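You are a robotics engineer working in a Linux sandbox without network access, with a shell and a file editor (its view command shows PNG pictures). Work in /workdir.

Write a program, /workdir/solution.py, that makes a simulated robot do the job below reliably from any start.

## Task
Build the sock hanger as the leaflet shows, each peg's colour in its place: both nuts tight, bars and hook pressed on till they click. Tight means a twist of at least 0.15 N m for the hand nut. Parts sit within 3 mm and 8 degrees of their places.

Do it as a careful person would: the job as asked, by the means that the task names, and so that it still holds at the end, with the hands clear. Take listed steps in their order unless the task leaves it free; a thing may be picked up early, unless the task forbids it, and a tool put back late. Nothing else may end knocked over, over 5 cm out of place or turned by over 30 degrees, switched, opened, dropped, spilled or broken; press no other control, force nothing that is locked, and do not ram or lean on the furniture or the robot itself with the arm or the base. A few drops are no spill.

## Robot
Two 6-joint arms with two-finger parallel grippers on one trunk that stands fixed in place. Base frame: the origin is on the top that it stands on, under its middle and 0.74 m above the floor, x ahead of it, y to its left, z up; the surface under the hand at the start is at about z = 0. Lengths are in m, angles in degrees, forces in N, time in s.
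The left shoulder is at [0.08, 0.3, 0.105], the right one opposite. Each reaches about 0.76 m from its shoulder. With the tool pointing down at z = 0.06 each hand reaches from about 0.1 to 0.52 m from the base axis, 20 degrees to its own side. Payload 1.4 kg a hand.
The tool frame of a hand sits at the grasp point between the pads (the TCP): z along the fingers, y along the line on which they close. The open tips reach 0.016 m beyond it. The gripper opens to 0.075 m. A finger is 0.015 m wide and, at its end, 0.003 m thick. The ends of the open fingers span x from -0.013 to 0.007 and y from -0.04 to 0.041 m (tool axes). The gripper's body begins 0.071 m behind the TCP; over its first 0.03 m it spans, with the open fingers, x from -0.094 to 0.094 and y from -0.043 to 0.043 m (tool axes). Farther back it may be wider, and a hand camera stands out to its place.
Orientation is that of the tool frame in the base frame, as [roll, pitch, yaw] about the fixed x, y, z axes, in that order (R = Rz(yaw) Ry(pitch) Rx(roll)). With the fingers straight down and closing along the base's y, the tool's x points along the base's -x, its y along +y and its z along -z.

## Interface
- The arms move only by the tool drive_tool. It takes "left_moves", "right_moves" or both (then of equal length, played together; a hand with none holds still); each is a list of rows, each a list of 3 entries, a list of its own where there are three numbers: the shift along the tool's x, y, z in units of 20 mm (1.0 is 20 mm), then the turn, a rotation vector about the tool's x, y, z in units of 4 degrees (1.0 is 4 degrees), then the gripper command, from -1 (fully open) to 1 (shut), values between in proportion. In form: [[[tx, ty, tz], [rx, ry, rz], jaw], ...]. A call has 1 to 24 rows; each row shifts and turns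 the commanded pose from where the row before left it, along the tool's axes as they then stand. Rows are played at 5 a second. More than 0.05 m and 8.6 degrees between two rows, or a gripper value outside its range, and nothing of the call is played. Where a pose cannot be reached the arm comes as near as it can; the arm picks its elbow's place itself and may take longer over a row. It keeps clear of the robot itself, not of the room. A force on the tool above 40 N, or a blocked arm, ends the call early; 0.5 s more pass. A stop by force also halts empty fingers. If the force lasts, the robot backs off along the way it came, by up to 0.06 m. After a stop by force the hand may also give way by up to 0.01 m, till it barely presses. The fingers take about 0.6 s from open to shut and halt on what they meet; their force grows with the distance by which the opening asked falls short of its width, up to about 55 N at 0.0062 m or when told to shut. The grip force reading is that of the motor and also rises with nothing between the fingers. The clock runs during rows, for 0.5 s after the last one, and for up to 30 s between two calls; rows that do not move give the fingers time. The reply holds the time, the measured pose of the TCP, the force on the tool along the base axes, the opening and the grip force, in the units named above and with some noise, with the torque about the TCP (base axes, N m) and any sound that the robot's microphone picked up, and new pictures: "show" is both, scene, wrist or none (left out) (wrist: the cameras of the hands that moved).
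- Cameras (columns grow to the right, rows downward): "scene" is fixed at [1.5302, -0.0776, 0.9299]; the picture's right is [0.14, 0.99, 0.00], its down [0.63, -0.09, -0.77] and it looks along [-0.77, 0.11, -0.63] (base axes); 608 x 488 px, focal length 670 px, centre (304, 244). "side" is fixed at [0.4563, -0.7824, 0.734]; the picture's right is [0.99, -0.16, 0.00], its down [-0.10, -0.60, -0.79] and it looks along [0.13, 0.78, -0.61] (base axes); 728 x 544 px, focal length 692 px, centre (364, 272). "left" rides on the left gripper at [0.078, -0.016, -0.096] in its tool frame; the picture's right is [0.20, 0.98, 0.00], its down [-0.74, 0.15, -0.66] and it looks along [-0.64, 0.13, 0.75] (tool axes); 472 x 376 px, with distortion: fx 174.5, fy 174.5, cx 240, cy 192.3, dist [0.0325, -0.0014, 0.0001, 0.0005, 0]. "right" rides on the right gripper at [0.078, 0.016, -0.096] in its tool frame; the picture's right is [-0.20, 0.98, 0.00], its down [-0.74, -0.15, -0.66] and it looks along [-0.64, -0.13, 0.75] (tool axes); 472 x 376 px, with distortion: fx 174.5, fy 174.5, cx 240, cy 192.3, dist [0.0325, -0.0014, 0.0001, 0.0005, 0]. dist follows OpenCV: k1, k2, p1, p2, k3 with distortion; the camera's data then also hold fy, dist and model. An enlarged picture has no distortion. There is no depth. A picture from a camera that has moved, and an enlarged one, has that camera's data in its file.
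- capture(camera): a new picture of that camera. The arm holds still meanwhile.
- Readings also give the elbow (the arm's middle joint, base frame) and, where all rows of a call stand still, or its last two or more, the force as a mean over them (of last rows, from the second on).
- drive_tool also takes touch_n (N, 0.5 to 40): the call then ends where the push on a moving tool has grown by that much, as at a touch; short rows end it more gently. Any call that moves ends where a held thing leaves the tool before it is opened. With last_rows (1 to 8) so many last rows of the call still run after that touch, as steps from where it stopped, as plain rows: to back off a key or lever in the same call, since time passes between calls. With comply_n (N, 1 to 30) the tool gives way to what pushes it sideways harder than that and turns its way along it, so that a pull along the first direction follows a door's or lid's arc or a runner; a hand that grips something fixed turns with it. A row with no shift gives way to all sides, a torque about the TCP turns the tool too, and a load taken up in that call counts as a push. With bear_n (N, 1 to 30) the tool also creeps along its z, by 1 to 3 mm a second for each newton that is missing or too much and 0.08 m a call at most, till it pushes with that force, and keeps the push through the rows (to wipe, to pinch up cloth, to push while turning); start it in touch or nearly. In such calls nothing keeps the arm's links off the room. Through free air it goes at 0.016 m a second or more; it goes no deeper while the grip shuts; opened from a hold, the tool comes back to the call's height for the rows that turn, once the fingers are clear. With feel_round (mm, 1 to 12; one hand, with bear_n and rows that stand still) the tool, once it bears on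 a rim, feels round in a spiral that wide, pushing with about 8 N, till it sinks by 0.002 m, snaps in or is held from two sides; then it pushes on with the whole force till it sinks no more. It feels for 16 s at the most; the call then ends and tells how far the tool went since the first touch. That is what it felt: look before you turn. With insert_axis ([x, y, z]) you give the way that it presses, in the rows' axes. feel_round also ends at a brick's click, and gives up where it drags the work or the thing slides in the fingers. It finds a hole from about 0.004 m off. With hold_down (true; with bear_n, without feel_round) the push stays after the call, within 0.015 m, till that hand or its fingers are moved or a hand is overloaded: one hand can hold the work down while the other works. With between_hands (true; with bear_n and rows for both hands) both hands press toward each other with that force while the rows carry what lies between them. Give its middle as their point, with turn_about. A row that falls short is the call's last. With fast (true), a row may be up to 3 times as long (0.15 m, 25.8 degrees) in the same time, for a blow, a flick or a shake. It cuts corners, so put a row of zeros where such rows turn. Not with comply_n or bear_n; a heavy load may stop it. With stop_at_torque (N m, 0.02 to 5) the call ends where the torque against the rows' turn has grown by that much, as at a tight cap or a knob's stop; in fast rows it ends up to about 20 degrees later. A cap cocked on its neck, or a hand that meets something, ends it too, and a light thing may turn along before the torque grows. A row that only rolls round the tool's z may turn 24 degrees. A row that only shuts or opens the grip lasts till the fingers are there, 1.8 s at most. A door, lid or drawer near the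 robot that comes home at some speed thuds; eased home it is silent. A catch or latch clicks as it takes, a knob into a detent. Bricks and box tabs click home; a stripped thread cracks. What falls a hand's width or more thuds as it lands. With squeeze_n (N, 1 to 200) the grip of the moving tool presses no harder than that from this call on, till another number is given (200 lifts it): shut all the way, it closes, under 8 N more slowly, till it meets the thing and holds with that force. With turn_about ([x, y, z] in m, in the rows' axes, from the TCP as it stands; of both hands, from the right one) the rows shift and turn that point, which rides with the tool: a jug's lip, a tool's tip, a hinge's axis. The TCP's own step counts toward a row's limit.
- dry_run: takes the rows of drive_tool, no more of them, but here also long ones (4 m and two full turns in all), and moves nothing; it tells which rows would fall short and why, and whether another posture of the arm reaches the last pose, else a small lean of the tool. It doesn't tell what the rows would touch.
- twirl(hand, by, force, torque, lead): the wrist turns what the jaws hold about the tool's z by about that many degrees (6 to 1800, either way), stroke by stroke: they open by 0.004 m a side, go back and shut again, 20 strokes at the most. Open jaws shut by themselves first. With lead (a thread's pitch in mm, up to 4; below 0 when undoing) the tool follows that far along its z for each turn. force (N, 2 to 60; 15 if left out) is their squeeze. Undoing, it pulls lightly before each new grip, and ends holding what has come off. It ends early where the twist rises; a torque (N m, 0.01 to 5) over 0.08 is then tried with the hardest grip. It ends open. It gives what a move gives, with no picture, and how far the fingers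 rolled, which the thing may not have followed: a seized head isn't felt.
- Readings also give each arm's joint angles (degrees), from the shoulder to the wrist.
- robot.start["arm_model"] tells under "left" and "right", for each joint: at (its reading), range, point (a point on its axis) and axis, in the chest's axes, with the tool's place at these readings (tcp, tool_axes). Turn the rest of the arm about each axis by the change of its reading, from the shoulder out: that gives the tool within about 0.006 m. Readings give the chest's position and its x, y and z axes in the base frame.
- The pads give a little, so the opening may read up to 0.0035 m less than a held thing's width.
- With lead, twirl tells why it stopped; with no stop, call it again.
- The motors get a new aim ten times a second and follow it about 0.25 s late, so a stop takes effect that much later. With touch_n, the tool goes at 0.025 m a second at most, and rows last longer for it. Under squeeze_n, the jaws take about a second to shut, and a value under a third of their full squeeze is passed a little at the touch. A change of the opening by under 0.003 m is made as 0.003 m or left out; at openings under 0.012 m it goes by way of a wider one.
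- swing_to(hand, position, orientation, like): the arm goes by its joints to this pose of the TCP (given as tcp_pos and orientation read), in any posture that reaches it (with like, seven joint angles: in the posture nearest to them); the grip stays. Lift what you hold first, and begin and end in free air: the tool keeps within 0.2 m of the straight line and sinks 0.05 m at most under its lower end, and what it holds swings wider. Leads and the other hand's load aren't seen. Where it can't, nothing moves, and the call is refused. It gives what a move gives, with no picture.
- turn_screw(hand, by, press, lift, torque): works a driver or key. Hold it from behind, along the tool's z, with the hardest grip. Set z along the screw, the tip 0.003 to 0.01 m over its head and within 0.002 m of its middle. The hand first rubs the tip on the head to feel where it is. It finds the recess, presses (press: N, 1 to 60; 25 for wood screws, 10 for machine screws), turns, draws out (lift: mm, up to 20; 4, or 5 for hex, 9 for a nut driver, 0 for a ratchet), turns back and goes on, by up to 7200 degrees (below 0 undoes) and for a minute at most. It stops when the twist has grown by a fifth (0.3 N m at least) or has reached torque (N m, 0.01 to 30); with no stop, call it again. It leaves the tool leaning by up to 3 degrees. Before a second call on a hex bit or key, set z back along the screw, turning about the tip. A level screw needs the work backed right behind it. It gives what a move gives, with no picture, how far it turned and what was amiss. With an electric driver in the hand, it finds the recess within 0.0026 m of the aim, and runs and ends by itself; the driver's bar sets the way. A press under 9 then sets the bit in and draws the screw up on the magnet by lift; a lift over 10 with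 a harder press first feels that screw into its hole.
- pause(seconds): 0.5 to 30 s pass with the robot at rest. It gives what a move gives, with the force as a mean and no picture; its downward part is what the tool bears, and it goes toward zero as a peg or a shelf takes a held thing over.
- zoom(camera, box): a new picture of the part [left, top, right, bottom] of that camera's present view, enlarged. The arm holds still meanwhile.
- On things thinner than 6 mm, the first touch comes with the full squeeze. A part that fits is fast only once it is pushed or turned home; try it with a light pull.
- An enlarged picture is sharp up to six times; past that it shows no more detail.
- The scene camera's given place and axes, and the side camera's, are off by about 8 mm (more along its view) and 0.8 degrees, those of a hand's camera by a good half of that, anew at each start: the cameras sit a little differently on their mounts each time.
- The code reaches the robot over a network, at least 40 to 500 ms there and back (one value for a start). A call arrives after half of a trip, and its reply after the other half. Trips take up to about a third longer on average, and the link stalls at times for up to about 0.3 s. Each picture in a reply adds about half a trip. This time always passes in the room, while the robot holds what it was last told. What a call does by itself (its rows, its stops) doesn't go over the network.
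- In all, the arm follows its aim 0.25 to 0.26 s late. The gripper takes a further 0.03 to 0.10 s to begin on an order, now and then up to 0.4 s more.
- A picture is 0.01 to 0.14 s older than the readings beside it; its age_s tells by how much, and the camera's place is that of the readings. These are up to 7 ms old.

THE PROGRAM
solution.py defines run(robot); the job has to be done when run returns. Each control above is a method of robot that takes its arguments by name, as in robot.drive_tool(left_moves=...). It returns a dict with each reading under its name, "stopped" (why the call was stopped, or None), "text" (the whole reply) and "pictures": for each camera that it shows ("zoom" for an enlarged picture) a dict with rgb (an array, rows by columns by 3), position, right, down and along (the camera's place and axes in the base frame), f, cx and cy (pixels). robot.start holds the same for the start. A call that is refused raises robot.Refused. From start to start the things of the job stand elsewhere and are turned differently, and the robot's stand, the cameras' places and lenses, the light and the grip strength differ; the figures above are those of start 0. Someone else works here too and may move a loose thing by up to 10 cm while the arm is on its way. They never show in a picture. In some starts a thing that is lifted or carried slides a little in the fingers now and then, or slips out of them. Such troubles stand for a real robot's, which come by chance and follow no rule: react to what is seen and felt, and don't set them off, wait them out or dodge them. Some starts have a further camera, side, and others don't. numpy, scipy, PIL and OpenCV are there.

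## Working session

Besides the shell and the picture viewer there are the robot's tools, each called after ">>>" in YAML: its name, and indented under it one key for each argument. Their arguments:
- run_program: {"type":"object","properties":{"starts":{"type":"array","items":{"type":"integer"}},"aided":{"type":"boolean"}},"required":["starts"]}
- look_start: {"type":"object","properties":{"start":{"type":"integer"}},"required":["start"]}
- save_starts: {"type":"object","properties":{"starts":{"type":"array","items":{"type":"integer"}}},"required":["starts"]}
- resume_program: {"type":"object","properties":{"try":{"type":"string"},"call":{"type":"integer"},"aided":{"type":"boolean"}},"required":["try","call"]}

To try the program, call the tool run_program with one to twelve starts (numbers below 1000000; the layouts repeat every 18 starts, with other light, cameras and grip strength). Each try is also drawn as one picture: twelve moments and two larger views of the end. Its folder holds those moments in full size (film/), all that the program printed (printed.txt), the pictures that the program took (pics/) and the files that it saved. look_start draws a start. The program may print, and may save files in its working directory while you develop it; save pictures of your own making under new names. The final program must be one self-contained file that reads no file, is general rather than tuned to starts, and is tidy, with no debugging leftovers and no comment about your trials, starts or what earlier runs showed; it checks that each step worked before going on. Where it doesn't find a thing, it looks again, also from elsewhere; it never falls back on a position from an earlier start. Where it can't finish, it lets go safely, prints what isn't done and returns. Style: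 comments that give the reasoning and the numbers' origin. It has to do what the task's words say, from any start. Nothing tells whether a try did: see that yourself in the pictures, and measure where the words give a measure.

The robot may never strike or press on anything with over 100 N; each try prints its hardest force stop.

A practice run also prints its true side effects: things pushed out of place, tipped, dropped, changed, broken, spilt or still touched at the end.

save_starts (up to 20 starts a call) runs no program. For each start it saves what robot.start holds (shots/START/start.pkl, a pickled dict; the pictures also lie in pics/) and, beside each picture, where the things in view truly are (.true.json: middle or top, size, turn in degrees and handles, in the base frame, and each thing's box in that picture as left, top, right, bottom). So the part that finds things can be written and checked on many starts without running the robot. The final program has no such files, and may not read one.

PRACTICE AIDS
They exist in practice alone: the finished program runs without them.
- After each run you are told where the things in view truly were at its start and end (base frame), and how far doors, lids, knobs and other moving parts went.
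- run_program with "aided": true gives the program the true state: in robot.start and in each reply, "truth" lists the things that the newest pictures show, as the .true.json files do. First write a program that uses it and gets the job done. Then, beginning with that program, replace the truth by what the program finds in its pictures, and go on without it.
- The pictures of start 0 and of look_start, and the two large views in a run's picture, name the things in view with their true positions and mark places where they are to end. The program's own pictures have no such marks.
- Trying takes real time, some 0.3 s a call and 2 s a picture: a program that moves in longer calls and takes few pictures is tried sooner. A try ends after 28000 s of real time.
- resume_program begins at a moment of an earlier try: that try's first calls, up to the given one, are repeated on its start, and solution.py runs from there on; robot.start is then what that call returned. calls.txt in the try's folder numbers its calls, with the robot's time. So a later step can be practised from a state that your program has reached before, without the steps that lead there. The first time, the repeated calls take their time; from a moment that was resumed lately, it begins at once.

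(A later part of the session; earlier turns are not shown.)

>>> run_program:
  starts: [0,1,3,4,6,7,9,10,13,14,16,17]
  aided: false

```text
start 0: the program ran to its end; ended at 808 s after 586 calls; force stops 0; side effects: none; picture: runs/056_start0/film.png
truly, at the start (base frame, m): hanging peg middle [0.387, 0.187, 0.055], turned 135.0 degrees; hanging peg middle [0.29, 0.089, 0.055], turned 135.0 degrees; hanging peg middle [0.324, 0.185, 0.055], turned 135.0 degrees; hanging peg middle [0.42, 0.219, 0.055], turned 135.0 degrees; hanging peg middle [0.322, 0.122, 0.055], turned 135.0 degrees; hanging peg middle [0.356, 0.218, 0.055], turned 135.0 degrees; hanging peg middle [0.259, 0.12, 0.055], turned 135.0 degrees; hanging peg middle [0.355, 0.154, 0.055], turned 135.0 degrees; hanging peg middle [0.389, 0.25, 0.055], turned 135.0 degrees; hanging peg middle [0.291, 0.153, 0.055], turned 135.0 degrees; hanger post middle [0.318, 0.269, 0.038], turned -135.0 degrees; cross bar middle [0.761, -0.252, 0.027], turned 135.0 degrees; cross bar middle [0.732, -0.223, 0.027], turned 135.0 degrees; cross bar middle [0.703, -0.194, 0.027], turned 135.0 degrees; cross bar middle [0.674, -0.165, 0.027], turned 135.0 degrees; hand nut middle [0.608, 0.042, 0.019], turned 135.0 degrees
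truly, at the end (base frame, m): hanging peg middle [0.387, 0.186, 0.055], turned 135.0 degrees; hanging peg middle [0.29, 0.088, 0.055], turned 135.0 degrees; hanging peg middle [0.324, 0.185, 0.055], turned 135.0 degrees; hanging peg middle [0.42, 0.218, 0.055], turned 135.0 degrees; hanging peg middle [0.322, 0.121, 0.055], turned 135.0 degrees; hanging peg middle [0.356, 0.217, 0.055], turned 135.0 degrees; hanging peg middle [0.259, 0.119, 0.055], turned 135.0 degrees; hanging peg middle [0.355, 0.153, 0.055], turned 135.0 degrees; hanging peg middle [0.389, 0.25, 0.055], turned 135.0 degrees; hanging peg middle [0.291, 0.152, 0.055], turned 135.0 degrees; hanger post middle [0.318, 0.268, 0.038], turned -135.0 degrees; cross bar middle [0.612, -0.103, 0.096], turned 135.0 degrees; cross bar middle [0.573, -0.064, 0.096], turned -45.0 degrees; cross bar middle [0.46, 0.049, 0.096], turned 135.0 degrees; cross bar middle [0.421, 0.088, 0.096], turned -45.0 degrees; hand nut middle [0.608, 0.042, 0.019], turned 135.0 degrees
Trying again, as the right arm would not move (it found no way there; nothing moved).
Trying again, as the right arm would not move (it found no way there; nothing moved).
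Trying again, as the bar is not seen in the hand.
Trying again, as there is no place to leave the bar.
Trying again, as the bar slipped from the fingers.
Trying again, as the bar is not seen in the hand.
Trying again, as there is no place to leave the bar.
Trying again, as the bar was let fall.
Trying again, as the bar is not where it was left.
Trying again, as the bar was let fall.
[584 808s] summary 10 troubles

start 1: the program ran to its end; ended at 520 s after 367 calls; force stops 0; side effects: none; picture: runs/056_start1/film.png
truly, at the start (base frame, m): hanging peg middle [0.387, 0.187, 0.055], turned 135.0 degrees; hanging peg middle [0.29, 0.089, 0.055], turned 135.0 degrees; hanging peg middle [0.324, 0.185, 0.055], turned 135.0 degrees; hanging peg middle [0.42, 0.219, 0.055], turned 135.0 degrees; hanging peg middle [0.322, 0.122, 0.055], turned 135.0 degrees; hanging peg middle [0.356, 0.218, 0.055], turned 135.0 degrees; hanging peg middle [0.259, 0.12, 0.055], turned 135.0 degrees; hanging peg middle [0.355, 0.154, 0.055], turned 135.0 degrees; hanging peg middle [0.389, 0.25, 0.055], turned 135.0 degrees; hanging peg middle [0.291, 0.153, 0.055], turned 135.0 degrees; hanger post middle [0.318, 0.269, 0.038], turned -135.0 degrees; cross bar middle [0.761, -0.252, 0.027], turned 135.0 degrees; cross bar middle [0.732, -0.223, 0.027], turned 135.0 degrees; cross bar middle [0.703, -0.194, 0.027], turned 135.0 degrees; cross bar middle [0.674, -0.165, 0.027], turned 135.0 degrees; hand nut middle [0.608, 0.042, 0.019], turned 135.0 degrees
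truly, at the end (base frame, m): hanging peg middle [0.387, 0.186, 0.055], turned 135.0 degrees; hanging peg middle [0.289, 0.089, 0.055], turned 135.0 degrees; hanging peg middle [0.324, 0.185, 0.055], turned 135.0 degrees; hanging peg middle [0.42, 0.219, 0.055], turned 135.0 degrees; hanging peg middle [0.322, 0.121, 0.055], turned 134.0 degrees; hanging peg middle [0.356, 0.217, 0.055], turned 135.0 degrees; hanging peg middle [0.259, 0.12, 0.055], turned 135.0 degrees; hanging peg middle [0.355, 0.154, 0.055], turned 135.0 degrees; hanging peg middle [0.389, 0.25, 0.055], turned 135.0 degrees; hanging peg middle [0.291, 0.152, 0.055], turned 134.0 degrees; hanger post middle [0.318, 0.269, 0.038], turned -135.0 degrees; cross bar middle [0.759, -0.253, 0.027], turned 135.0 degrees; cross bar middle [0.571, -0.064, 0.096], turned 135.0 degrees; cross bar middle [0.459, 0.049, 0.096], turned 134.0 degrees; cross bar middle [0.42, 0.089, 0.096], turned 134.0 degrees; hand nut middle [0.607, 0.042, 0.019], turned 135.0 degrees
Trying again, as the bar was let fall.
Trying again, as the bar was let fall.
[367 519s] "solution.py", line 2956, in run
    try: fn(rb)
         ~~^^^^
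  File "solution.py", line 3095, in main
    else: stages(c,None,'loose')
          ~~~~~~^^^^^^^^^^^^^^^^
  File "solution.py", line 3038, in stages
    if n not in skip: t=time.process_time(); f(); checkpoint(c,n); say('cpu',round(time.process_time()-t))
                                             ~^^
  File "solution.py", line 2758, in put_bars
    self.bars = [self.bring(self.named('bar', self.tray), stations(self.spine, places(x, 0, 0), TENON_HEIGHT, [3]))
                 ~~~~~~~~~~^^^^^^^^^^^^^^^^^^^^^^^^^^^^^^^^^^^^^^^^^^^^^^^^^^^^^^^^^^^^^^^^^^^^^^^^^^^^^^^^^^^^^^^^
  File "solution.py", line 3077, in bring
    return _bring(self,parts,ends)
  File "solution.py", line 2504, in bring
    raise Trouble(f'neither arm can take the {parts[0]} to its place')
<run_path>.Trouble: neither arm can take the bar to its place

start 3: the program ran to its end; ended at 692 s after 509 calls; force stops 0; side effects: none; picture: runs/056_start3/film.png
truly, at the start (base frame, m): hanging peg middle [0.387, 0.187, 0.055], turned 135.0 degrees; hanging peg middle [0.29, 0.089, 0.055], turned 135.0 degrees; hanging peg middle [0.324, 0.185, 0.055], turned 135.0 degrees; hanging peg middle [0.42, 0.219, 0.055], turned 135.0 degrees; hanging peg middle [0.322, 0.122, 0.055], turned 135.0 degrees; hanging peg middle [0.356, 0.218, 0.055], turned 135.0 degrees; hanging peg middle [0.259, 0.12, 0.055], turned 135.0 degrees; hanging peg middle [0.355, 0.154, 0.055], turned 135.0 degrees; hanging peg middle [0.389, 0.25, 0.055], turned 135.0 degrees; hanging peg middle [0.291, 0.153, 0.055], turned 135.0 degrees; hanger post middle [0.318, 0.269, 0.038], turned -135.0 degrees; cross bar middle [0.761, -0.252, 0.027], turned 135.0 degrees; cross bar middle [0.732, -0.223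, 0.027], turned 135.0 degrees; cross bar middle [0.703, -0.194, 0.027], turned 135.0 degrees; cross bar middle [0.674, -0.165, 0.027], turned 135.0 degrees; hand nut middle [0.608, 0.042, 0.019], turned 135.0 degrees
truly, at the end (base frame, m): hanging peg middle [0.388, 0.186, 0.055], turned 135.0 degrees; hanging peg middle [0.29, 0.089, 0.055], turned 135.0 degrees; hanging peg middle [0.324, 0.185, 0.055], turned 135.0 degrees; hanging peg middle [0.42, 0.219, 0.055], turned 135.0 degrees; hanging peg middle [0.323, 0.121, 0.055], turned 135.0 degrees; hanging peg middle [0.357, 0.217, 0.055], turned 135.0 degrees; hanging peg middle [0.259, 0.12, 0.055], turned 135.0 degrees; hanging peg middle [0.355, 0.154, 0.055], turned 135.0 degrees; hanging peg middle [0.389, 0.25, 0.055], turned 135.0 degrees; hanging peg middle [0.292, 0.152, 0.055], turned 135.0 degrees; hanger post middle [0.318, 0.268, 0.038], turned -135.0 degrees; cross bar middle [0.612, -0.102, 0.096], turned 134.0 degrees; cross bar middle [0.573, -0.064, 0.096], turned 136.0 degrees; cross bar middle [0.46, 0.049, 0.096], turned 131.0 degrees; cross bar middle [0.421, 0.088, 0.096], turned 132.0 degrees; hand nut middle [0.608, 0.042, 0.019], turned 135.0 degrees
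Trying again, as the jaws did not close on the bar.
Trying again, as the bar was let fall.
Trying again, as the bar slipped from the fingers.
Trying again, as the jaws did not close on the bar.
Trying again, as the bar is not where it was left.
Trying again, as the bar was let fall.
Trying again, as the bar is not seen in the hand.
Trying again, as there is no place to leave the bar.
[509 691s] summary 8 troubles

start 4: the program ran to its end; ended at 551 s after 384 calls; force stops 0; side effects: none; picture: runs/056_start4/film.png
truly, at the start (base frame, m): hanging peg middle [0.387, 0.187, 0.055], turned 135.0 degrees; hanging peg middle [0.29, 0.089, 0.055], turned 135.0 degrees; hanging peg middle [0.324, 0.185, 0.055], turned 135.0 degrees; hanging peg middle [0.42, 0.219, 0.055], turned 135.0 degrees; hanging peg middle [0.322, 0.122, 0.055], turned 135.0 degrees; hanging peg middle [0.356, 0.218, 0.055], turned 135.0 degrees; hanging peg middle [0.259, 0.12, 0.055], turned 135.0 degrees; hanging peg middle [0.355, 0.154, 0.055], turned 135.0 degrees; hanging peg middle [0.389, 0.25, 0.055], turned 135.0 degrees; hanging peg middle [0.291, 0.153, 0.055], turned 135.0 degrees; hanger post middle [0.318, 0.269, 0.038], turned -135.0 degrees; cross bar middle [0.761, -0.252, 0.027], turned 135.0 degrees; cross bar middle [0.732, -0.223, 0.027], turned 135.0 degrees; cross bar middle [0.703, -0.194, 0.027], turned 135.0 degrees; cross bar middle [0.674, -0.165, 0.027], turned 135.0 degrees; hand nut middle [0.608, 0.042, 0.019], turned 135.0 degrees
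truly, at the end (base frame, m): hanging peg middle [0.388, 0.187, 0.055], turned 135.0 degrees; hanging peg middle [0.29, 0.089, 0.055], turned 135.0 degrees; hanging peg middle [0.324, 0.185, 0.055], turned 135.0 degrees; hanging peg middle [0.42, 0.219, 0.055], turned 135.0 degrees; hanging peg middle [0.323, 0.122, 0.055], turned 135.0 degrees; hanging peg middle [0.357, 0.218, 0.055], turned 135.0 degrees; hanging peg middle [0.259, 0.12, 0.055], turned 135.0 degrees; hanging peg middle [0.355, 0.154, 0.055], turned 135.0 degrees; hanging peg middle [0.389, 0.251, 0.055], turned 135.0 degrees; hanging peg middle [0.292, 0.153, 0.055], turned 135.0 degrees; hanger post middle [0.318, 0.269, 0.038], turned -135.0 degrees; cross bar middle [0.612, -0.103, 0.096], turned 136.0 degrees; cross bar middle [0.573, -0.064, 0.096], turned 135.0 degrees; cross bar middle [0.46, 0.05, 0.096], turned 135.0 degrees; cross bar middle [0.421, 0.089, 0.096], turned 135.0 degrees; hand nut middle [0.608, 0.042, 0.019], turned 135.0 degrees
Trying again, as the bar was let fall.
Trying again, as the bar was let fall.
[384 551s] summary 2 troubles

start 6: the program ran to its end; ended at 2821 s after 1140 calls; force stops 0; side effects: none; picture: runs/056_start6/film.png
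truly, at the start (base frame, m): hanging peg middle [0.387, 0.187, 0.055], turned 135.0 degrees; hanging peg middle [0.29, 0.089, 0.055], turned 135.0 degrees; hanging peg middle [0.324, 0.185, 0.055], turned 135.0 degrees; hanging peg middle [0.42, 0.219, 0.055], turned 135.0 degrees; hanging peg middle [0.322, 0.122, 0.055], turned 135.0 degrees; hanging peg middle [0.356, 0.218, 0.055], turned 135.0 degrees; hanging peg middle [0.259, 0.12, 0.055], turned 135.0 degrees; hanging peg middle [0.355, 0.154, 0.055], turned 135.0 degrees; hanging peg middle [0.389, 0.25, 0.055], turned 135.0 degrees; hanging peg middle [0.291, 0.153, 0.055], turned 135.0 degrees; hanger post middle [0.318, 0.269, 0.038], turned -135.0 degrees; cross bar middle [0.761, -0.252, 0.027], turned 135.0 degrees; cross bar middle [0.732, -0.223, 0.027], turned 135.0 degrees; cross bar middle [0.703, -0.194, 0.027], turned 135.0 degrees; cross bar middle [0.674, -0.165, 0.027], turned 135.0 degrees; hand nut middle [0.608, 0.042, 0.019], turned 135.0 degrees
truly, at the end (base frame, m): hanging peg middle [0.387, 0.187, 0.055], turned 135.0 degrees; hanging peg middle [0.289, 0.089, 0.055], turned 135.0 degrees; hanging peg middle [0.323, 0.185, 0.055], turned 135.0 degrees; hanging peg middle [0.42, 0.219, 0.055], turned 135.0 degrees; hanging peg middle [0.322, 0.122, 0.055], turned 135.0 degrees; hanging peg middle [0.356, 0.218, 0.055], turned 135.0 degrees; hanging peg middle [0.258, 0.12, 0.055], turned 135.0 degrees; hanging peg middle [0.355, 0.154, 0.055], turned 135.0 degrees; hanging peg middle [0.389, 0.25, 0.055], turned 135.0 degrees; hanging peg middle [0.291, 0.153, 0.055], turned 135.0 degrees; hanger post middle [0.318, 0.269, 0.038], turned -135.0 degrees; cross bar middle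 [0.279, -0.206, 0.01], turned -124.0 degrees; cross bar middle [0.573, -0.063, 0.096], turned 135.0 degrees; cross bar middle [0.46, 0.05, 0.096], turned 135.0 degrees; cross bar middle [0.421, 0.089, 0.096], turned 135.0 degrees; hand nut middle [0.608, 0.042, 0.019], turned 135.0 degrees
 to leave the bar.
Trying again, as no free way for the right arm.
Trying again, as there is no place to leave the bar.
Trying again, as no free way for the right arm.
Trying again, as there is no place to leave the bar.
Trying again, as no free way for the right arm.
Trying again, as there is no place to leave the bar.
Trying again, as no free way for the right arm.
Trying again, as there is no place to leave the bar.
Trying again, as no free way for the right arm.
Trying again, as there is no place to leave the bar.
Trying again, as no free way for the right arm.
Trying again, as there is no place to leave the bar.
Trying again, as no free way for the right arm.
Trying again, as there is no place to leave the bar.
Trying again, as no free way for the right arm.
Trying again, as there is no place to leave the bar.
Trying again, as no free way for the right arm.
Trying again, as there is no place to leave the bar.
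Trying again, as no free way for the right arm.
Trying again, as there is no place to leave the bar.
Trying again, as no free way for the right arm.
Trying again, as there is no place to leave the bar.
Trying again, as no free way for the right arm.
Trying again, as there is no place to leave the bar.
Trying again, as no free way for the right arm.
Trying again, as there is no place to leave the bar.
Trying again, as the jaws did not close on the bar.
Trying again, as no free way for the right arm.
Trying again, as there is no place to leave the bar.
Trying again, as no free way for the right arm.
Trying again, as there is no place to leave the bar.
[1140 2819s] all last):
  File "solution.py", line 2956, in run
    try: fn(rb)
         ~~^^^^
  File "solution.py", line 3095, in main
    else: stages(c,None,'loose')
          ~~~~~~^^^^^^^^^^^^^^^^
  File "solution.py", line 3038, in stages
    if n not in skip: t=time.process_time(); f(); checkpoint(c,n); say('cpu',round(time.process_time()-t))
                                             ~^^
  File "solution.py", line 2758, in put_bars
    self.bars = [self.bring(self.named('bar', self.tray), stations(self.spine, places(x, 0, 0), TENON_HEIGHT, [3]))
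                 ~~~~~~~~~~^^^^^^^^^^^^^^^^^^^^^^^^^^^^^^^^^^^^^^^^^^^^^^^^^^^^^^^^^^^^^^^^^^^^^^^^^^^^^^^^^^^^^^^^
  File "solution.py", line 3077, in bring
    return _bring(self,parts,ends)
  File "solution.py", line 2523, in bring
    raise Trouble(f'the {parts[0]} did not get to its place')
<run_path>.Trouble: the bar did not get to its place

start 7: the program ran to its end; ended at 920 s after 623 calls; force stops 1, the hardest at 43 N; side effects: none; picture: runs/056_start7/film.png
truly, at the start (base frame, m): hanging peg middle [0.387, 0.187, 0.055], turned 135.0 degrees; hanging peg middle [0.29, 0.089, 0.055], turned 135.0 degrees; hanging peg middle [0.324, 0.185, 0.055], turned 135.0 degrees; hanging peg middle [0.42, 0.219, 0.055], turned 135.0 degrees; hanging peg middle [0.322, 0.122, 0.055], turned 135.0 degrees; hanging peg middle [0.356, 0.218, 0.055], turned 135.0 degrees; hanging peg middle [0.259, 0.12, 0.055], turned 135.0 degrees; hanging peg middle [0.355, 0.154, 0.055], turned 135.0 degrees; hanging peg middle [0.389, 0.25, 0.055], turned 135.0 degrees; hanging peg middle [0.291, 0.153, 0.055], turned 135.0 degrees; hanger post middle [0.318, 0.269, 0.038], turned -135.0 degrees; cross bar middle [0.761, -0.252, 0.027], turned 135.0 degrees; cross bar middle [0.732, -0.223, 0.027], turned 135.0 degrees; cross bar middle [0.703, -0.194, 0.027], turned 135.0 degrees; cross bar middle [0.674, -0.165, 0.027], turned 135.0 degrees; hand nut middle [0.608, 0.042, 0.019], turned 135.0 degrees
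truly, at the end (base frame, m): hanging peg middle [0.387, 0.186, 0.055], turned 135.0 degrees; hanging peg middle [0.29, 0.089, 0.055], turned 135.0 degrees; hanging peg middle [0.324, 0.185, 0.055], turned 135.0 degrees; hanging peg middle [0.42, 0.219, 0.055], turned 135.0 degrees; hanging peg middle [0.322, 0.121, 0.055], turned 135.0 degrees; hanging peg middle [0.356, 0.217, 0.055], turned 135.0 degrees; hanging peg middle [0.259, 0.12, 0.055], turned 135.0 degrees; hanging peg middle [0.355, 0.154, 0.055], turned 135.0 degrees; hanging peg middle [0.389, 0.25, 0.055], turned 135.0 degrees; hanging peg middle [0.291, 0.152, 0.055], turned 135.0 degrees; hanger post middle [0.318, 0.268, 0.038], turned -135.0 degrees; cross bar middle [0.612, -0.103, 0.096], turned 138.0 degrees; cross bar middle [0.573, -0.064, 0.096], turned 135.0 degrees; cross bar middle [0.459, 0.049, 0.096], turned 135.0 degrees; cross bar middle [0.421, 0.088, 0.096], turned 135.0 degrees; hand nut middle [0.608, 0.042, 0.019], turned 135.0 degrees
Trying again, as the bar is not seen in the hand.
Trying again, as there is no place to leave the bar.
Trying again, as the bar is not seen in the hand.
Trying again, as there is no place to leave the bar.
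Trying again, as the bar is not where it was.
Trying again, as the jaws did not close on the bar.
Trying again, as the bar is not seen in the hand.
Trying again, as the left arm was stopped: stopped in row 21 (left hand): the force on the tool passed its limit at 43 N (the readings are from after the stop); the commanded pose is now the measured one.
Trying again, as the bar was let fall.
Trying again, as the bar was let fall.
[623 920s] summary 10 troubles

start 9: the program ran to its end; ended at 232 s after 116 calls; force stops 0; side effects: none; picture: runs/056_start9/film.png
truly, at the start (base frame, m): hanging peg middle [0.388, 0.187, 0.055], turned 135.0 degrees; hanging peg middle [0.29, 0.089, 0.055], turned 135.0 degrees; hanging peg middle [0.324, 0.186, 0.055], turned 135.0 degrees; hanging peg middle [0.42, 0.219, 0.055], turned 135.0 degrees; hanging peg middle [0.323, 0.122, 0.055], turned 135.0 degrees; hanging peg middle [0.357, 0.218, 0.055], turned 135.0 degrees; hanging peg middle [0.259, 0.121, 0.055], turned 135.0 degrees; hanging peg middle [0.355, 0.154, 0.055], turned 135.0 degrees; hanging peg middle [0.389, 0.251, 0.055], turned 135.0 degrees; hanging peg middle [0.292, 0.153, 0.055], turned 135.0 degrees; hanger post middle [0.319, 0.269, 0.038], turned -135.0 degrees; cross bar middle [0.761, -0.252, 0.027], turned 135.0 degrees; cross bar middle [0.732, -0.223, 0.027], turned 135.0 degrees; cross bar middle [0.703, -0.194, 0.027], turned 135.0 degrees; cross bar middle [0.674, -0.165, 0.027], turned 135.0 degrees; hand nut middle [0.608, 0.043, 0.019], turned 135.0 degrees
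truly, at the end (base frame, m): hanging peg middle [0.388, 0.187, 0.055], turned 135.0 degrees; hanging peg middle [0.29, 0.089, 0.055], turned 135.0 degrees; hanging peg middle [0.324, 0.186, 0.055], turned 135.0 degrees; hanging peg middle [0.42, 0.22, 0.055], turned 135.0 degrees; hanging peg middle [0.323, 0.122, 0.055], turned 135.0 degrees; hanging peg middle [0.357, 0.218, 0.055], turned 135.0 degrees; hanging peg middle [0.259, 0.121, 0.055], turned 135.0 degrees; hanging peg middle [0.355, 0.155, 0.055], turned 135.0 degrees; hanging peg middle [0.389, 0.251, 0.055], turned 135.0 degrees; hanging peg middle [0.292, 0.153, 0.055], turned 135.0 degrees; hanger post middle [0.319, 0.269, 0.038], turned -135.0 degrees; cross bar middle [0.761, -0.252, 0.027], turned 135.0 degrees; cross bar middle [0.732, -0.223, 0.027], turned 135.0 degrees; cross bar middle [0.703, -0.194, 0.027], turned 135.0 degrees; cross bar middle [0.336, -0.272, 0.007], turned -145.0 degrees; hand nut middle [0.608, 0.043, 0.019], turned 135.0 degrees
[116 228s] "solution.py", line 2956, in run
    try: fn(rb)
         ~~^^^^
  File "solution.py", line 3095, in main
    else: stages(c,None,'loose')
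          ~~~~~~^^^^^^^^^^^^^^^^
  File "solution.py", line 3038, in stages
    if n not in skip: t=time.process_time(); f(); checkpoint(c,n); say('cpu',round(time.process_time()-t))
                                             ~^^
  File "solution.py", line 2758, in put_bars
    self.bars = [self.bring(self.named('bar', self.tray), stations(self.spine, places(x, 0, 0), TENON_HEIGHT, [3]))
                 ~~~~~~~~~~^^^^^^^^^^^^^^^^^^^^^^^^^^^^^^^^^^^^^^^^^^^^^^^^^^^^^^^^^^^^^^^^^^^^^^^^^^^^^^^^^^^^^^^^
  File "solution.py", line 3077, in bring
    return _bring(self,parts,ends)
  File "solution.py", line 2504, in bring
    raise Trouble(f'neither arm can take the {parts[0]} to its place')
<run_path>.Trouble: neither arm can take the bar to its place

start 10: the program ran to its end; ended at 648 s after 474 calls; force stops 0; side effects: none; picture: runs/056_start10/film.png
truly, at the start (base frame, m): hanging peg middle [0.387, 0.187, 0.055], turned 135.0 degrees; hanging peg middle [0.29, 0.089, 0.055], turned 135.0 degrees; hanging peg middle [0.324, 0.185, 0.055], turned 135.0 degrees; hanging peg middle [0.42, 0.219, 0.055], turned 135.0 degrees; hanging peg middle [0.323, 0.121, 0.055], turned 135.0 degrees; hanging peg middle [0.356, 0.218, 0.055], turned 135.0 degrees; hanging peg middle [0.259, 0.12, 0.055], turned 135.0 degrees; hanging peg middle [0.355, 0.154, 0.055], turned 135.0 degrees; hanging peg middle [0.389, 0.25, 0.055], turned 135.0 degrees; hanging peg middle [0.292, 0.152, 0.055], turned 135.0 degrees; hanger post middle [0.318, 0.269, 0.038], turned -135.0 degrees; cross bar middle [0.761, -0.252, 0.027], turned 135.0 degrees; cross bar middle [0.732, -0.223, 0.027], turned 135.0 degrees; cross bar middle [0.703, -0.194, 0.027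], turned 135.0 degrees; cross bar middle [0.674, -0.165, 0.027], turned 135.0 degrees; hand nut middle [0.608, 0.042, 0.019], turned 135.0 degrees
truly, at the end (base frame, m): hanging peg middle [0.387, 0.186, 0.055], turned 135.0 degrees; hanging peg middle [0.29, 0.089, 0.055], turned 135.0 degrees; hanging peg middle [0.324, 0.185, 0.055], turned 135.0 degrees; hanging peg middle [0.42, 0.219, 0.055], turned 135.0 degrees; hanging peg middle [0.323, 0.121, 0.055], turned 135.0 degrees; hanging peg middle [0.356, 0.218, 0.055], turned 135.0 degrees; hanging peg middle [0.259, 0.12, 0.055], turned 135.0 degrees; hanging peg middle [0.355, 0.154, 0.055], turned 135.0 degrees; hanging peg middle [0.389, 0.25, 0.055], turned 135.0 degrees; hanging peg middle [0.292, 0.152, 0.055], turned 135.0 degrees; hanger post middle [0.318, 0.268, 0.038], turned -135.0 degrees; cross bar middle [0.803, -0.293, 0.014], turned 18.0 degrees; cross bar middle [0.573, -0.063, 0.096], turned 136.0 degrees; cross bar middle [0.46, 0.049, 0.096], turned 135.0 degrees; cross bar middle [0.421, 0.088, 0.096], turned 135.0 degrees; hand nut middle [0.59, 0.035, 0.018], turned 138.0 degrees
Trying again, as the nut is not seen in the hand.
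Trying again, as the nut is not seen in the hand.
Trying again, as the nut is not seen in the hand.
Trying again, as the nut is not seen in the hand.
Trying again, as the nut is not seen in the hand.
Trying again, as the bar was let fall.
Trying again, as the bar was let fall.
Trying again, as the jaws did not close on the bar.
[474 644s] "solution.py", line 2956, in run
    try: fn(rb)
         ~~^^^^
  File "solution.py", line 3095, in main
    else: stages(c,None,'loose')
          ~~~~~~^^^^^^^^^^^^^^^^
  File "solution.py", line 3038, in stages
    if n not in skip: t=time.process_time(); f(); checkpoint(c,n); say('cpu',round(time.process_time()-t))
                                             ~^^
  File "solution.py", line 2758, in put_bars
    self.bars = [self.bring(self.named('bar', self.tray), stations(self.spine, places(x, 0, 0), TENON_HEIGHT, [3]))
                 ~~~~~~~~~~^^^^^^^^^^^^^^^^^^^^^^^^^^^^^^^^^^^^^^^^^^^^^^^^^^^^^^^^^^^^^^^^^^^^^^^^^^^^^^^^^^^^^^^^
  File "solution.py", line 3077, in bring
    return _bring(self,parts,ends)
  File "solution.py", line 2504, in bring
    raise Trouble(f'neither arm can take the {parts[0]} to its place')
<run_path>.Trouble: neither arm can take the bar to its place

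start 13: the program ran to its end; ended at 636 s after 434 calls; force stops 0; side effects: none; picture: runs/056_start13/film.png
truly, at the start (base frame, m): hanging peg middle [0.387, 0.187, 0.055], turned 135.0 degrees; hanging peg middle [0.29, 0.089, 0.055], turned 135.0 degrees; hanging peg middle [0.324, 0.185, 0.055], turned 135.0 degrees; hanging peg middle [0.42, 0.219, 0.055], turned 135.0 degrees; hanging peg middle [0.322, 0.122, 0.055], turned 135.0 degrees; hanging peg middle [0.356, 0.218, 0.055], turned 135.0 degrees; hanging peg middle [0.259, 0.12, 0.055], turned 135.0 degrees; hanging peg middle [0.355, 0.154, 0.055], turned 135.0 degrees; hanging peg middle [0.389, 0.25, 0.055], turned 135.0 degrees; hanging peg middle [0.291, 0.153, 0.055], turned 135.0 degrees; hanger post middle [0.318, 0.269, 0.038], turned -135.0 degrees; cross bar middle [0.761, -0.252, 0.027], turned 135.0 degrees; cross bar middle [0.732, -0.223, 0.027], turned 135.0 degrees; cross bar middle [0.703, -0.194, 0.027], turned 135.0 degrees; cross bar middle [0.674, -0.165, 0.027], turned 135.0 degrees; hand nut middle [0.608, 0.042, 0.019], turned 135.0 degrees
truly, at the end (base frame, m): hanging peg middle [0.388, 0.186, 0.055], turned 134.0 degrees; hanging peg middle [0.29, 0.089, 0.055], turned 135.0 degrees; hanging peg middle [0.324, 0.185, 0.055], turned 135.0 degrees; hanging peg middle [0.42, 0.219, 0.055], turned 135.0 degrees; hanging peg middle [0.323, 0.121, 0.055], turned 135.0 degrees; hanging peg middle [0.357, 0.217, 0.055], turned 135.0 degrees; hanging peg middle [0.259, 0.12, 0.055], turned 135.0 degrees; hanging peg middle [0.355, 0.154, 0.055], turned 135.0 degrees; hanging peg middle [0.389, 0.25, 0.055], turned 135.0 degrees; hanging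 peg middle [0.292, 0.152, 0.055], turned 135.0 degrees; hanger post middle [0.318, 0.269, 0.038], turned -135.0 degrees; cross bar middle [0.611, -0.103, 0.096], turned 135.0 degrees; cross bar middle [0.572, -0.064, 0.096], turned 135.0 degrees; cross bar middle [0.459, 0.049, 0.096], turned 135.0 degrees; cross bar middle [0.42, 0.088, 0.096], turned 135.0 degrees; hand nut middle [0.608, 0.042, 0.019], turned 135.0 degrees
Trying again, as the bar was let fall.
Trying again, as the bar was let fall.
Trying again, as the bar is not where it was left.
[434 636s] summary 3 troubles

start 14: the program ran to its end; ended at 577 s after 420 calls; force stops 0; side effects: none; picture: runs/056_start14/film.png
truly, at the start (base frame, m): hanging peg middle [0.388, 0.186, 0.055], turned 135.0 degrees; hanging peg middle [0.29, 0.089, 0.055], turned 135.0 degrees; hanging peg middle [0.324, 0.185, 0.055], turned 135.0 degrees; hanging peg middle [0.42, 0.219, 0.055], turned 135.0 degrees; hanging peg middle [0.323, 0.121, 0.055], turned 135.0 degrees; hanging peg middle [0.357, 0.217, 0.055], turned 135.0 degrees; hanging peg middle [0.259, 0.12, 0.055], turned 135.0 degrees; hanging peg middle [0.355, 0.154, 0.055], turned 135.0 degrees; hanging peg middle [0.389, 0.25, 0.055], turned 135.0 degrees; hanging peg middle [0.292, 0.152, 0.055], turned 135.0 degrees; hanger post middle [0.318, 0.269, 0.038], turned -135.0 degrees; cross bar middle [0.761, -0.252, 0.027], turned 135.0 degrees; cross bar middle [0.732, -0.223, 0.027], turned 135.0 degrees; cross bar middle [0.703, -0.194, 0.027], turned 135.0 degrees; cross bar middle [0.674, -0.165, 0.027], turned 135.0 degrees; hand nut middle [0.608, 0.042, 0.019], turned 135.0 degrees
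truly, at the end (base frame, m): hanging peg middle [0.388, 0.186, 0.055], turned 135.0 degrees; hanging peg middle [0.29, 0.089, 0.055], turned 135.0 degrees; hanging peg middle [0.324, 0.185, 0.055], turned 135.0 degrees; hanging peg middle [0.42, 0.219, 0.055], turned 135.0 degrees; hanging peg middle [0.323, 0.121, 0.055], turned 135.0 degrees; hanging peg middle [0.357, 0.217, 0.055], turned 135.0 degrees; hanging peg middle [0.259, 0.12, 0.055], turned 135.0 degrees; hanging peg middle [0.355, 0.154, 0.055], turned 135.0 degrees; hanging peg middle [0.389, 0.25, 0.055], turned 135.0 degrees; hanging peg middle [0.292, 0.152, 0.055], turned 135.0 degrees; hanger post middle [0.318, 0.269, 0.038], turned -135.0 degrees; cross bar middle [0.795, -0.298, 0.007], turned -52.0 degrees; cross bar middle [0.572, -0.063, 0.096], turned 135.0 degrees; cross bar middle [0.459, 0.05, 0.096], turned 135.0 degrees; cross bar middle [0.42, 0.088, 0.096], turned 135.0 degrees; hand nut middle [0.608, 0.042, 0.019], turned 135.0 degrees
Trying again, as the bar was let fall.
Trying again, as the bar was let fall.
[420 573s] "solution.py", line 2956, in run
    try: fn(rb)
         ~~^^^^
  File "solution.py", line 3095, in main
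    else: stages(c,None,'loose')
          ~~~~~~^^^^^^^^^^^^^^^^
  File "solution.py", line 3038, in stages
    if n not in skip: t=time.process_time(); f(); checkpoint(c,n); say('cpu',round(time.process_time()-t))
                                             ~^^
  File "solution.py", line 2758, in put_bars
    self.bars = [self.bring(self.named('bar', self.tray), stations(self.spine, places(x, 0, 0), TENON_HEIGHT, [3]))
                 ~~~~~~~~~~^^^^^^^^^^^^^^^^^^^^^^^^^^^^^^^^^^^^^^^^^^^^^^^^^^^^^^^^^^^^^^^^^^^^^^^^^^^^^^^^^^^^^^^^
  File "solution.py", line 3077, in bring
    return _bring(self,parts,ends)
  File "solution.py", line 2504, in bring
    raise Trouble(f'neither arm can take the {parts[0]} to its place')
<run_path>.Trouble: neither arm can take the bar to its place

start 16: the program ran to its end; ended at 554 s after 441 calls; force stops 0; side effects: none; picture: runs/056_start16/film.png
truly, at the start (base frame, m): hanging peg middle [0.387, 0.187, 0.055], turned 135.0 degrees; hanging peg middle [0.29, 0.089, 0.055], turned 135.0 degrees; hanging peg middle [0.324, 0.185, 0.055], turned 135.0 degrees; hanging peg middle [0.42, 0.219, 0.055], turned 135.0 degrees; hanging peg middle [0.322, 0.122, 0.055], turned 135.0 degrees; hanging peg middle [0.356, 0.218, 0.055], turned 135.0 degrees; hanging peg middle [0.259, 0.12, 0.055], turned 135.0 degrees; hanging peg middle [0.355, 0.154, 0.055], turned 135.0 degrees; hanging peg middle [0.389, 0.25, 0.055], turned 135.0 degrees; hanging peg middle [0.291, 0.153, 0.055], turned 135.0 degrees; hanger post middle [0.318, 0.269, 0.038], turned -135.0 degrees; cross bar middle [0.761, -0.252, 0.027], turned 135.0 degrees; cross bar middle [0.732, -0.223, 0.027], turned 135.0 degrees; cross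 bar middle [0.703, -0.194, 0.027], turned 135.0 degrees; cross bar middle [0.674, -0.165, 0.027], turned 135.0 degrees; hand nut middle [0.608, 0.042, 0.019], turned 135.0 degrees
truly, at the end (base frame, m): hanging peg middle [0.388, 0.187, 0.055], turned 135.0 degrees; hanging peg middle [0.29, 0.089, 0.055], turned 135.0 degrees; hanging peg middle [0.324, 0.185, 0.055], turned 135.0 degrees; hanging peg middle [0.42, 0.219, 0.055], turned 135.0 degrees; hanging peg middle [0.323, 0.122, 0.055], turned 135.0 degrees; hanging peg middle [0.356, 0.218, 0.055], turned 135.0 degrees; hanging peg middle [0.259, 0.12, 0.055], turned 135.0 degrees; hanging peg middle [0.355, 0.154, 0.055], turned 135.0 degrees; hanging peg middle [0.389, 0.25, 0.055], turned 135.0 degrees; hanging peg middle [0.291, 0.153, 0.055], turned 135.0 degrees; hanger post middle [0.318, 0.269, 0.038], turned -135.0 degrees; cross bar middle [0.612, -0.103, 0.096], turned 135.0 degrees; cross bar middle [0.573, -0.064, 0.096], turned 135.0 degrees; cross bar middle [0.459, 0.049, 0.096], turned 135.0 degrees; cross bar middle [0.42, 0.088, 0.096], turned -45.0 degrees; hand nut middle [0.608, 0.042, 0.019], turned 135.0 degrees
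Trying again, as the bar is not seen in the hand.
Trying again, as there is no place to leave the bar.
Trying again, as the bar was let fall.
Trying again, as the bar was let fall.
Trying again, as the bar is not where it was left.
[441 553s] summary 5 troubles

start 17: the program ran to its end; ended at 547 s after 394 calls; force stops 0; side effects: none; picture: runs/056_start17/film.png
truly, at the start (base frame, m): hanging peg middle [0.387, 0.187, 0.055], turned 135.0 degrees; hanging peg middle [0.29, 0.089, 0.055], turned 135.0 degrees; hanging peg middle [0.324, 0.185, 0.055], turned 135.0 degrees; hanging peg middle [0.42, 0.219, 0.055], turned 135.0 degrees; hanging peg middle [0.322, 0.122, 0.055], turned 135.0 degrees; hanging peg middle [0.356, 0.218, 0.055], turned 135.0 degrees; hanging peg middle [0.259, 0.12, 0.055], turned 135.0 degrees; hanging peg middle [0.355, 0.154, 0.055], turned 135.0 degrees; hanging peg middle [0.389, 0.25, 0.055], turned 135.0 degrees; hanging peg middle [0.291, 0.153, 0.055], turned 135.0 degrees; hanger post middle [0.318, 0.269, 0.038], turned -135.0 degrees; cross bar middle [0.761, -0.252, 0.027], turned 135.0 degrees; cross bar middle [0.732, -0.223, 0.027], turned 135.0 degrees; cross bar middle [0.703, -0.194, 0.027], turned 135.0 degrees; cross bar middle [0.674, -0.165, 0.027], turned 135.0 degrees; hand nut middle [0.608, 0.042, 0.019], turned 135.0 degrees
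truly, at the end (base frame, m): hanging peg middle [0.388, 0.186, 0.055], turned 135.0 degrees; hanging peg middle [0.29, 0.089, 0.055], turned 135.0 degrees; hanging peg middle [0.324, 0.185, 0.055], turned 135.0 degrees; hanging peg middle [0.42, 0.219, 0.055], turned 135.0 degrees; hanging peg middle [0.323, 0.121, 0.055], turned 135.0 degrees; hanging peg middle [0.357, 0.217, 0.055], turned 135.0 degrees; hanging peg middle [0.259, 0.12, 0.055], turned 135.0 degrees; hanging peg middle [0.355, 0.154, 0.055], turned 135.0 degrees; hanging peg middle [0.389, 0.25, 0.055], turned 135.0 degrees; hanging peg middle [0.292, 0.152, 0.055], turned 135.0 degrees; hanger post middle [0.318, 0.269, 0.038], turned -135.0 degrees; cross bar middle [0.611, -0.103, 0.096], turned 135.0 degrees; cross bar middle [0.573, -0.064, 0.096], turned 135.0 degrees; cross bar middle [0.46, 0.049, 0.096], turned 134.0 degrees; cross bar middle [0.421, 0.088, 0.096], turned 135.0 degrees; hand nut middle [0.608, 0.042, 0.019], turned 135.0 degrees
Trying again, as the bar was let fall.
Trying again, as the bar was let fall.
[394 547s] summary 2 troubles
```

```bash
cd /workdir && cp dev/final_055.py solution.py && md5sum solution.py
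for s in 0 1 3 4 6 7 9 10 13 14 16 17; do echo "== $s"; grep -E "FLIP|DROP|PIVOT|SWEPT|FOUND|TROUBLE" runs/056_start$s/trace.txt | head -22 | sed -E 's/^\[([0-9]+) [0-9]+s\]/\1/; s/TROUBLE2? the /!/; s/ +/ /g; s/SWEPT None [0-9.]+ .*/SWEPT/' | cut -c1-62 | tr '\n' ';'; echo; done
```

```text
4431a2078ccbacc58dd930a97003c3f7  solution.py
== 0
80 FLIP;90 PIVOT 70 90 [ -86. -241. 0.] 119;99 SWEPT;120 FOUND [ -83. -242. 13.] lean 180 yaw -62;127 !right arm would not move (it found no way there; nothing ;142 FOUND [ -82. -243. 14.] lean 178 yaw -62;149 !right arm would not move (it found no way there; nothing ;164 FOUND [ -80. -242. 13.] lean 178 yaw -61;195 FOUND [-147. -239. 13.] lean 175 yaw 0;209 PIVOT 70 55 [ 60. -60. 8.] 90;224 !bar is not seen in the hand;224 TROUBLE2 there is no place to leave the bar;240 FOUND [-130. 70. 22.] lean 180 yaw -76;270 FOUND [-152. -240. 13.] lean 178 yaw 0;284 PIVOT 70 55 [ 60. -60. 8.] 90;285 !bar slipped from the fingers;299 FOUND [ -42. -174. 14.] lean 94 yaw -182;322 !bar is not seen in the hand;322 TROUBLE2 there is no place to leave the bar;338 FOUND [ -36. -175. 5.] lean 4 yaw -2;374 DROP bar 69 [210. 23. 104.];374 !bar was let fall;
== 1
81 FLIP;90 PIVOT 70 90 [-183. -284. -0.] -107;99 SWEPT;116 FOUND [-181. -285. 14.] lean 180 yaw -107;131 PIVOT 70 90 [ -8. -244. 0.] -167;140 SWEPT;156 FOUND [ -9. -252. 0.] lean 0 yaw -167;190 DROP bar 32 [245. 14. 100.];190 !bar was let fall;203 FOUND [261. 8. 26.] lean 90 yaw 14;247 FOUND [ 63. -229. 1.] lean 0 yaw -249;302 DROP bar 53 [298. 9. 110.];302 !bar was let fall;315 FOUND [312. 2. 20.] lean 0 yaw 2;367 FLIP;
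== 3
79 FLIP;88 PIVOT 70 90 [ -97. -233. -0.] -123;97 SWEPT;114 FOUND [ -92. -235. 13.] lean 179 yaw -122;128 !jaws did not close on the bar;142 FOUND [ -95. -211. 14.] lean 180 yaw -108;156 PIVOT 70 90 [ 83. -243. 0.] 117;164 SWEPT;187 FOUND [ 87. -248. 0.] lean 0 yaw -248;220 DROP bar 23 [266. 0. 25.];220 !bar was let fall;233 FOUND [266. 0. 25.] lean 0 yaw 0;243 !bar slipped from the fingers;257 FOUND [165. 47. 88.] lean 0 yaw -25;268 !jaws did not close on the bar;284 FOUND [171. 109. 9.] lean 0 yaw -7;327 !bar is not where it was left;339 FOUND [-79. 5. 97.] lean 0 yaw -181;351 DROP bar 34 [308. 2. 80.];351 !bar was let fall;364 FOUND [307. 0. 20.] lean 0 yaw -1;387 FLIP;
== 4
77 FLIP;88 PIVOT 70 90 [-107. -233. 0.] -120;97 SWEPT;114 FOUND [-105. -226. 14.] lean 179 yaw 57;129 PIVOT 70 90 [ 12. -233. 0.] 120;137 SWEPT;157 FOUND [ 16. -227. 1.] lean 0 yaw -57;193 DROP bar 35 [269. 3. 87.];193 !bar was let fall;206 FOUND [267. 1. 20.] lean 0 yaw -180;230 FLIP;240 PIVOT 70 90 [-108. -232. 0.] -120;249 SWEPT;266 FOUND [-102. -231. 13.] lean 179 yaw -120;281 PIVOT 70 90 [ 12. -232. 0.] 120;289 SWEPT;309 FOUND [ 16. -226. 1.] lean 0 yaw -237;345 DROP bar 50 [346. 6. 109.];345 !bar was let fall;358 FOUND [367. -1. 14.] lean 9 yaw -195;
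== 6
92 DROP bar 42 [229. 5. 122.];92 !bar was let fall;105 FOUND [227. 2. 20.] lean 0 yaw -180;130 FLIP;140 PIVOT 70 90 [ 27. -243. 0.] 90;149 SWEPT;168 FOUND [ 27. -239. 13.] lean 178 yaw 89;182 PIVOT 70 90 [ 27. -243. 0.] 120;191 SWEPT;202 !bar is not where it was left;221 FOUND [ 34. -240. 1.] lean 0 yaw -244;231 !bar is not where it was;245 FOUND [ -47. -219. 1.] lean 0 yaw -64;269 FLIP;279 PIVOT 70 90 [ 27. -243. 0.] 90;288 SWEPT;304 FOUND [ 22. -242. 12.] lean 179 yaw 89;317 !jaws did not close on the bar;332 FOUND [ 9. -244. 15.] lean 179 yaw 83;348 PIVOT 70 90 [ 88. -243. 0.] 180;355 !bar is not seen in the hand;355 TROUBLE2 there is no place to leave the bar;
== 7
78 FLIP;87 PIVOT 70 90 [ -99. -233. -0.] 118;96 SWEPT;114 FOUND [ -98. -234. 14.] lean 178 yaw -244;125 PIVOT 70 90 [ 21. -237. -0.] 118;140 !bar is not seen in the hand;140 TROUBLE2 there is no place to leave the bar;156 FOUND [ 119. -138. 19.] lean 166 yaw -79;167 PIVOT 70 90 [ 21. -237. 0.] 118;182 !bar is not seen in the hand;182 TROUBLE2 there is no place to leave the bar;203 FOUND [-199. 30. 9.] lean 0 yaw -216;206 !bar is not where it was;225 FOUND [-126. 52. 94.] lean 75 yaw -34;234 !jaws did not close on the bar;247 FOUND [-126. 47. 79.] lean 19 yaw -33;263 !bar is not seen in the hand;267 !left arm was stopped: stopped in row 21 (left hand): the ;293 FOUND [-131. 50. 24.] lean 79 yaw -236;325 FOUND [-230. -272. 1.] lean 0 yaw -27;378 FLIP;387 PIVOT 70 90 [ -97. -232. 0.] -122;
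== 9
81 FLIP;91 PIVOT 70 90 [ 62. -314. -0.] 82;100 SWEPT;116 FOUND [ 59. -316. 12.] lean 179 yaw 80;
== 10
76 !nut is not seen in the hand;81 !nut is not seen in the hand;96 FOUND [-99. -57. 8.] lean 0 yaw 60;114 !nut is not seen in the hand;138 !nut is not seen in the hand;143 !nut is not seen in the hand;158 FOUND [-86. -48. 18.] lean 91 yaw -129;186 FOUND [-140. -58. 19.] lean 90 yaw -97;217 FOUND [ 21. 101. 8.] lean 0 yaw -91;242 FLIP;256 PIVOT 70 90 [-108. -233. 0.] 115;265 SWEPT;283 FOUND [-106. -241. 15.] lean 178 yaw -69;294 PIVOT 70 90 [ 72. -248. 0.] 115;303 SWEPT;319 FOUND [ 68. -258. 0.] lean 0 yaw -246;352 DROP bar 59 [247. 13. 97.];352 !bar was let fall;365 FOUND [267. 1. 20.] lean 0 yaw -180;405 DROP bar 43 [298. 9. 112.];405 !bar was let fall;420 FOUND [314. 2. 20.] lean 0 yaw 2;
== 13
92 DROP bar 46 [227. 5. 115.];92 !bar was let fall;105 FOUND [225. 1. 20.] lean 0 yaw 0;155 DROP bar 58 [251. 14. 109.];155 !bar was let fall;168 FOUND [271. 5. 25.] lean 86 yaw -172;205 FOUND [-80. -0. 89.] lean 0 yaw -180;205 FLIP;215 PIVOT 70 90 [-242. -286. 0.] -93;224 SWEPT;241 FOUND [-237. -287. 13.] lean 180 yaw -94;256 PIVOT 70 90 [-240. -226. 0.] -123;265 SWEPT;276 !bar is not where it was left;291 FOUND [-242. -219. 1.] lean 0 yaw 61;329 FLIP;341 PIVOT 70 90 [-243. -286. 0.] -93;350 SWEPT;367 FOUND [-237. -282. 13.] lean 180 yaw -95;382 PIVOT 70 90 [-240. -226. 0.] -123;391 SWEPT;409 FOUND [-244. -223. 1.] lean 0 yaw 58;
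== 14
93 FLIP;102 PIVOT 70 90 [-169. -258. 0.] -113;111 SWEPT;127 FOUND [-159. -256. 13.] lean 179 yaw -115;141 PIVOT 70 90 [ 10. -236. 0.] 127;149 SWEPT;171 FOUND [ 16. -235. 1.] lean 10 yaw -234;203 FOUND [ 141. -101. 8.] lean 0 yaw 90;246 DROP bar 39 [268. 5. 85.];246 !bar was let fall;261 FOUND [265. 1. 20.] lean 0 yaw 0;287 FLIP;296 PIVOT 70 90 [-168. -258. -0.] -113;305 SWEPT;321 FOUND [-153. -257. 13.] lean 179 yaw -114;335 PIVOT 70 90 [ 11. -237. -0.] 127;343 SWEPT;365 FOUND [ 16. -236. 1.] lean 7 yaw -54;405 DROP bar 50 [345. 6. 107.];405 !bar was let fall;420 FOUND [404. -8. 14.] lean 177 yaw -7;
== 16
79 FLIP;89 PIVOT 70 90 [-152. -266. 0.] -111;98 SWEPT;115 FOUND [-153. -267. 13.] lean 176 yaw -109;130 PIVOT 70 90 [ 25. -238. 0.] -171;138 !bar is not seen in the hand;138 TROUBLE2 there is no place to leave the bar;154 FOUND [-54. 117. 16.] lean 87 yaw -196;194 FOUND [-212. -276. 10.] lean 86 yaw 83;231 FOUND [-135. -0. 88.] lean 1 yaw -180;242 DROP bar 59 [246. 11. 102.];242 !bar was let fall;255 FOUND [269. 1. 20.] lean 0 yaw -181;291 DROP bar 63 [292. 7. 113.];291 !bar was let fall;304 FOUND [309. 2. 20.] lean 0 yaw -180;331 FLIP;342 PIVOT 70 90 [-151. -267. 0.] -111;351 SWEPT;368 FOUND [-153. -270. 13.] lean 179 yaw -108;383 PIVOT 70 90 [ 27. -239. 0.] -171;392 SWEPT;
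== 17
90 DROP bar 36 [227. 3. 82.];90 !bar was let fall;103 FOUND [227. 1. 20.] lean 0 yaw -1;128 FLIP;137 PIVOT 70 90 [ -98. -235. 0.] -125;146 SWEPT;163 FOUND [ -89. -244. 13.] lean 180 yaw -121;173 PIVOT 70 90 [ 82. -250. -0.] 115;181 SWEPT;204 FOUND [ 88. -249. 1.] lean 2 yaw -248;256 DROP bar 36 [315. 3. 87.];256 !bar was let fall;269 FOUND [314. 1. 20.] lean 0 yaw -184;293 FLIP;304 PIVOT 70 90 [ -96. -236. 0.] -125;313 SWEPT;330 FOUND [ -90. -242. 14.] lean 180 yaw -121;340 PIVOT 70 90 [ 84. -250. 0.] 175;349 SWEPT;366 FOUND [ 92. -255. 0.] lean 0 yaw -188;
```

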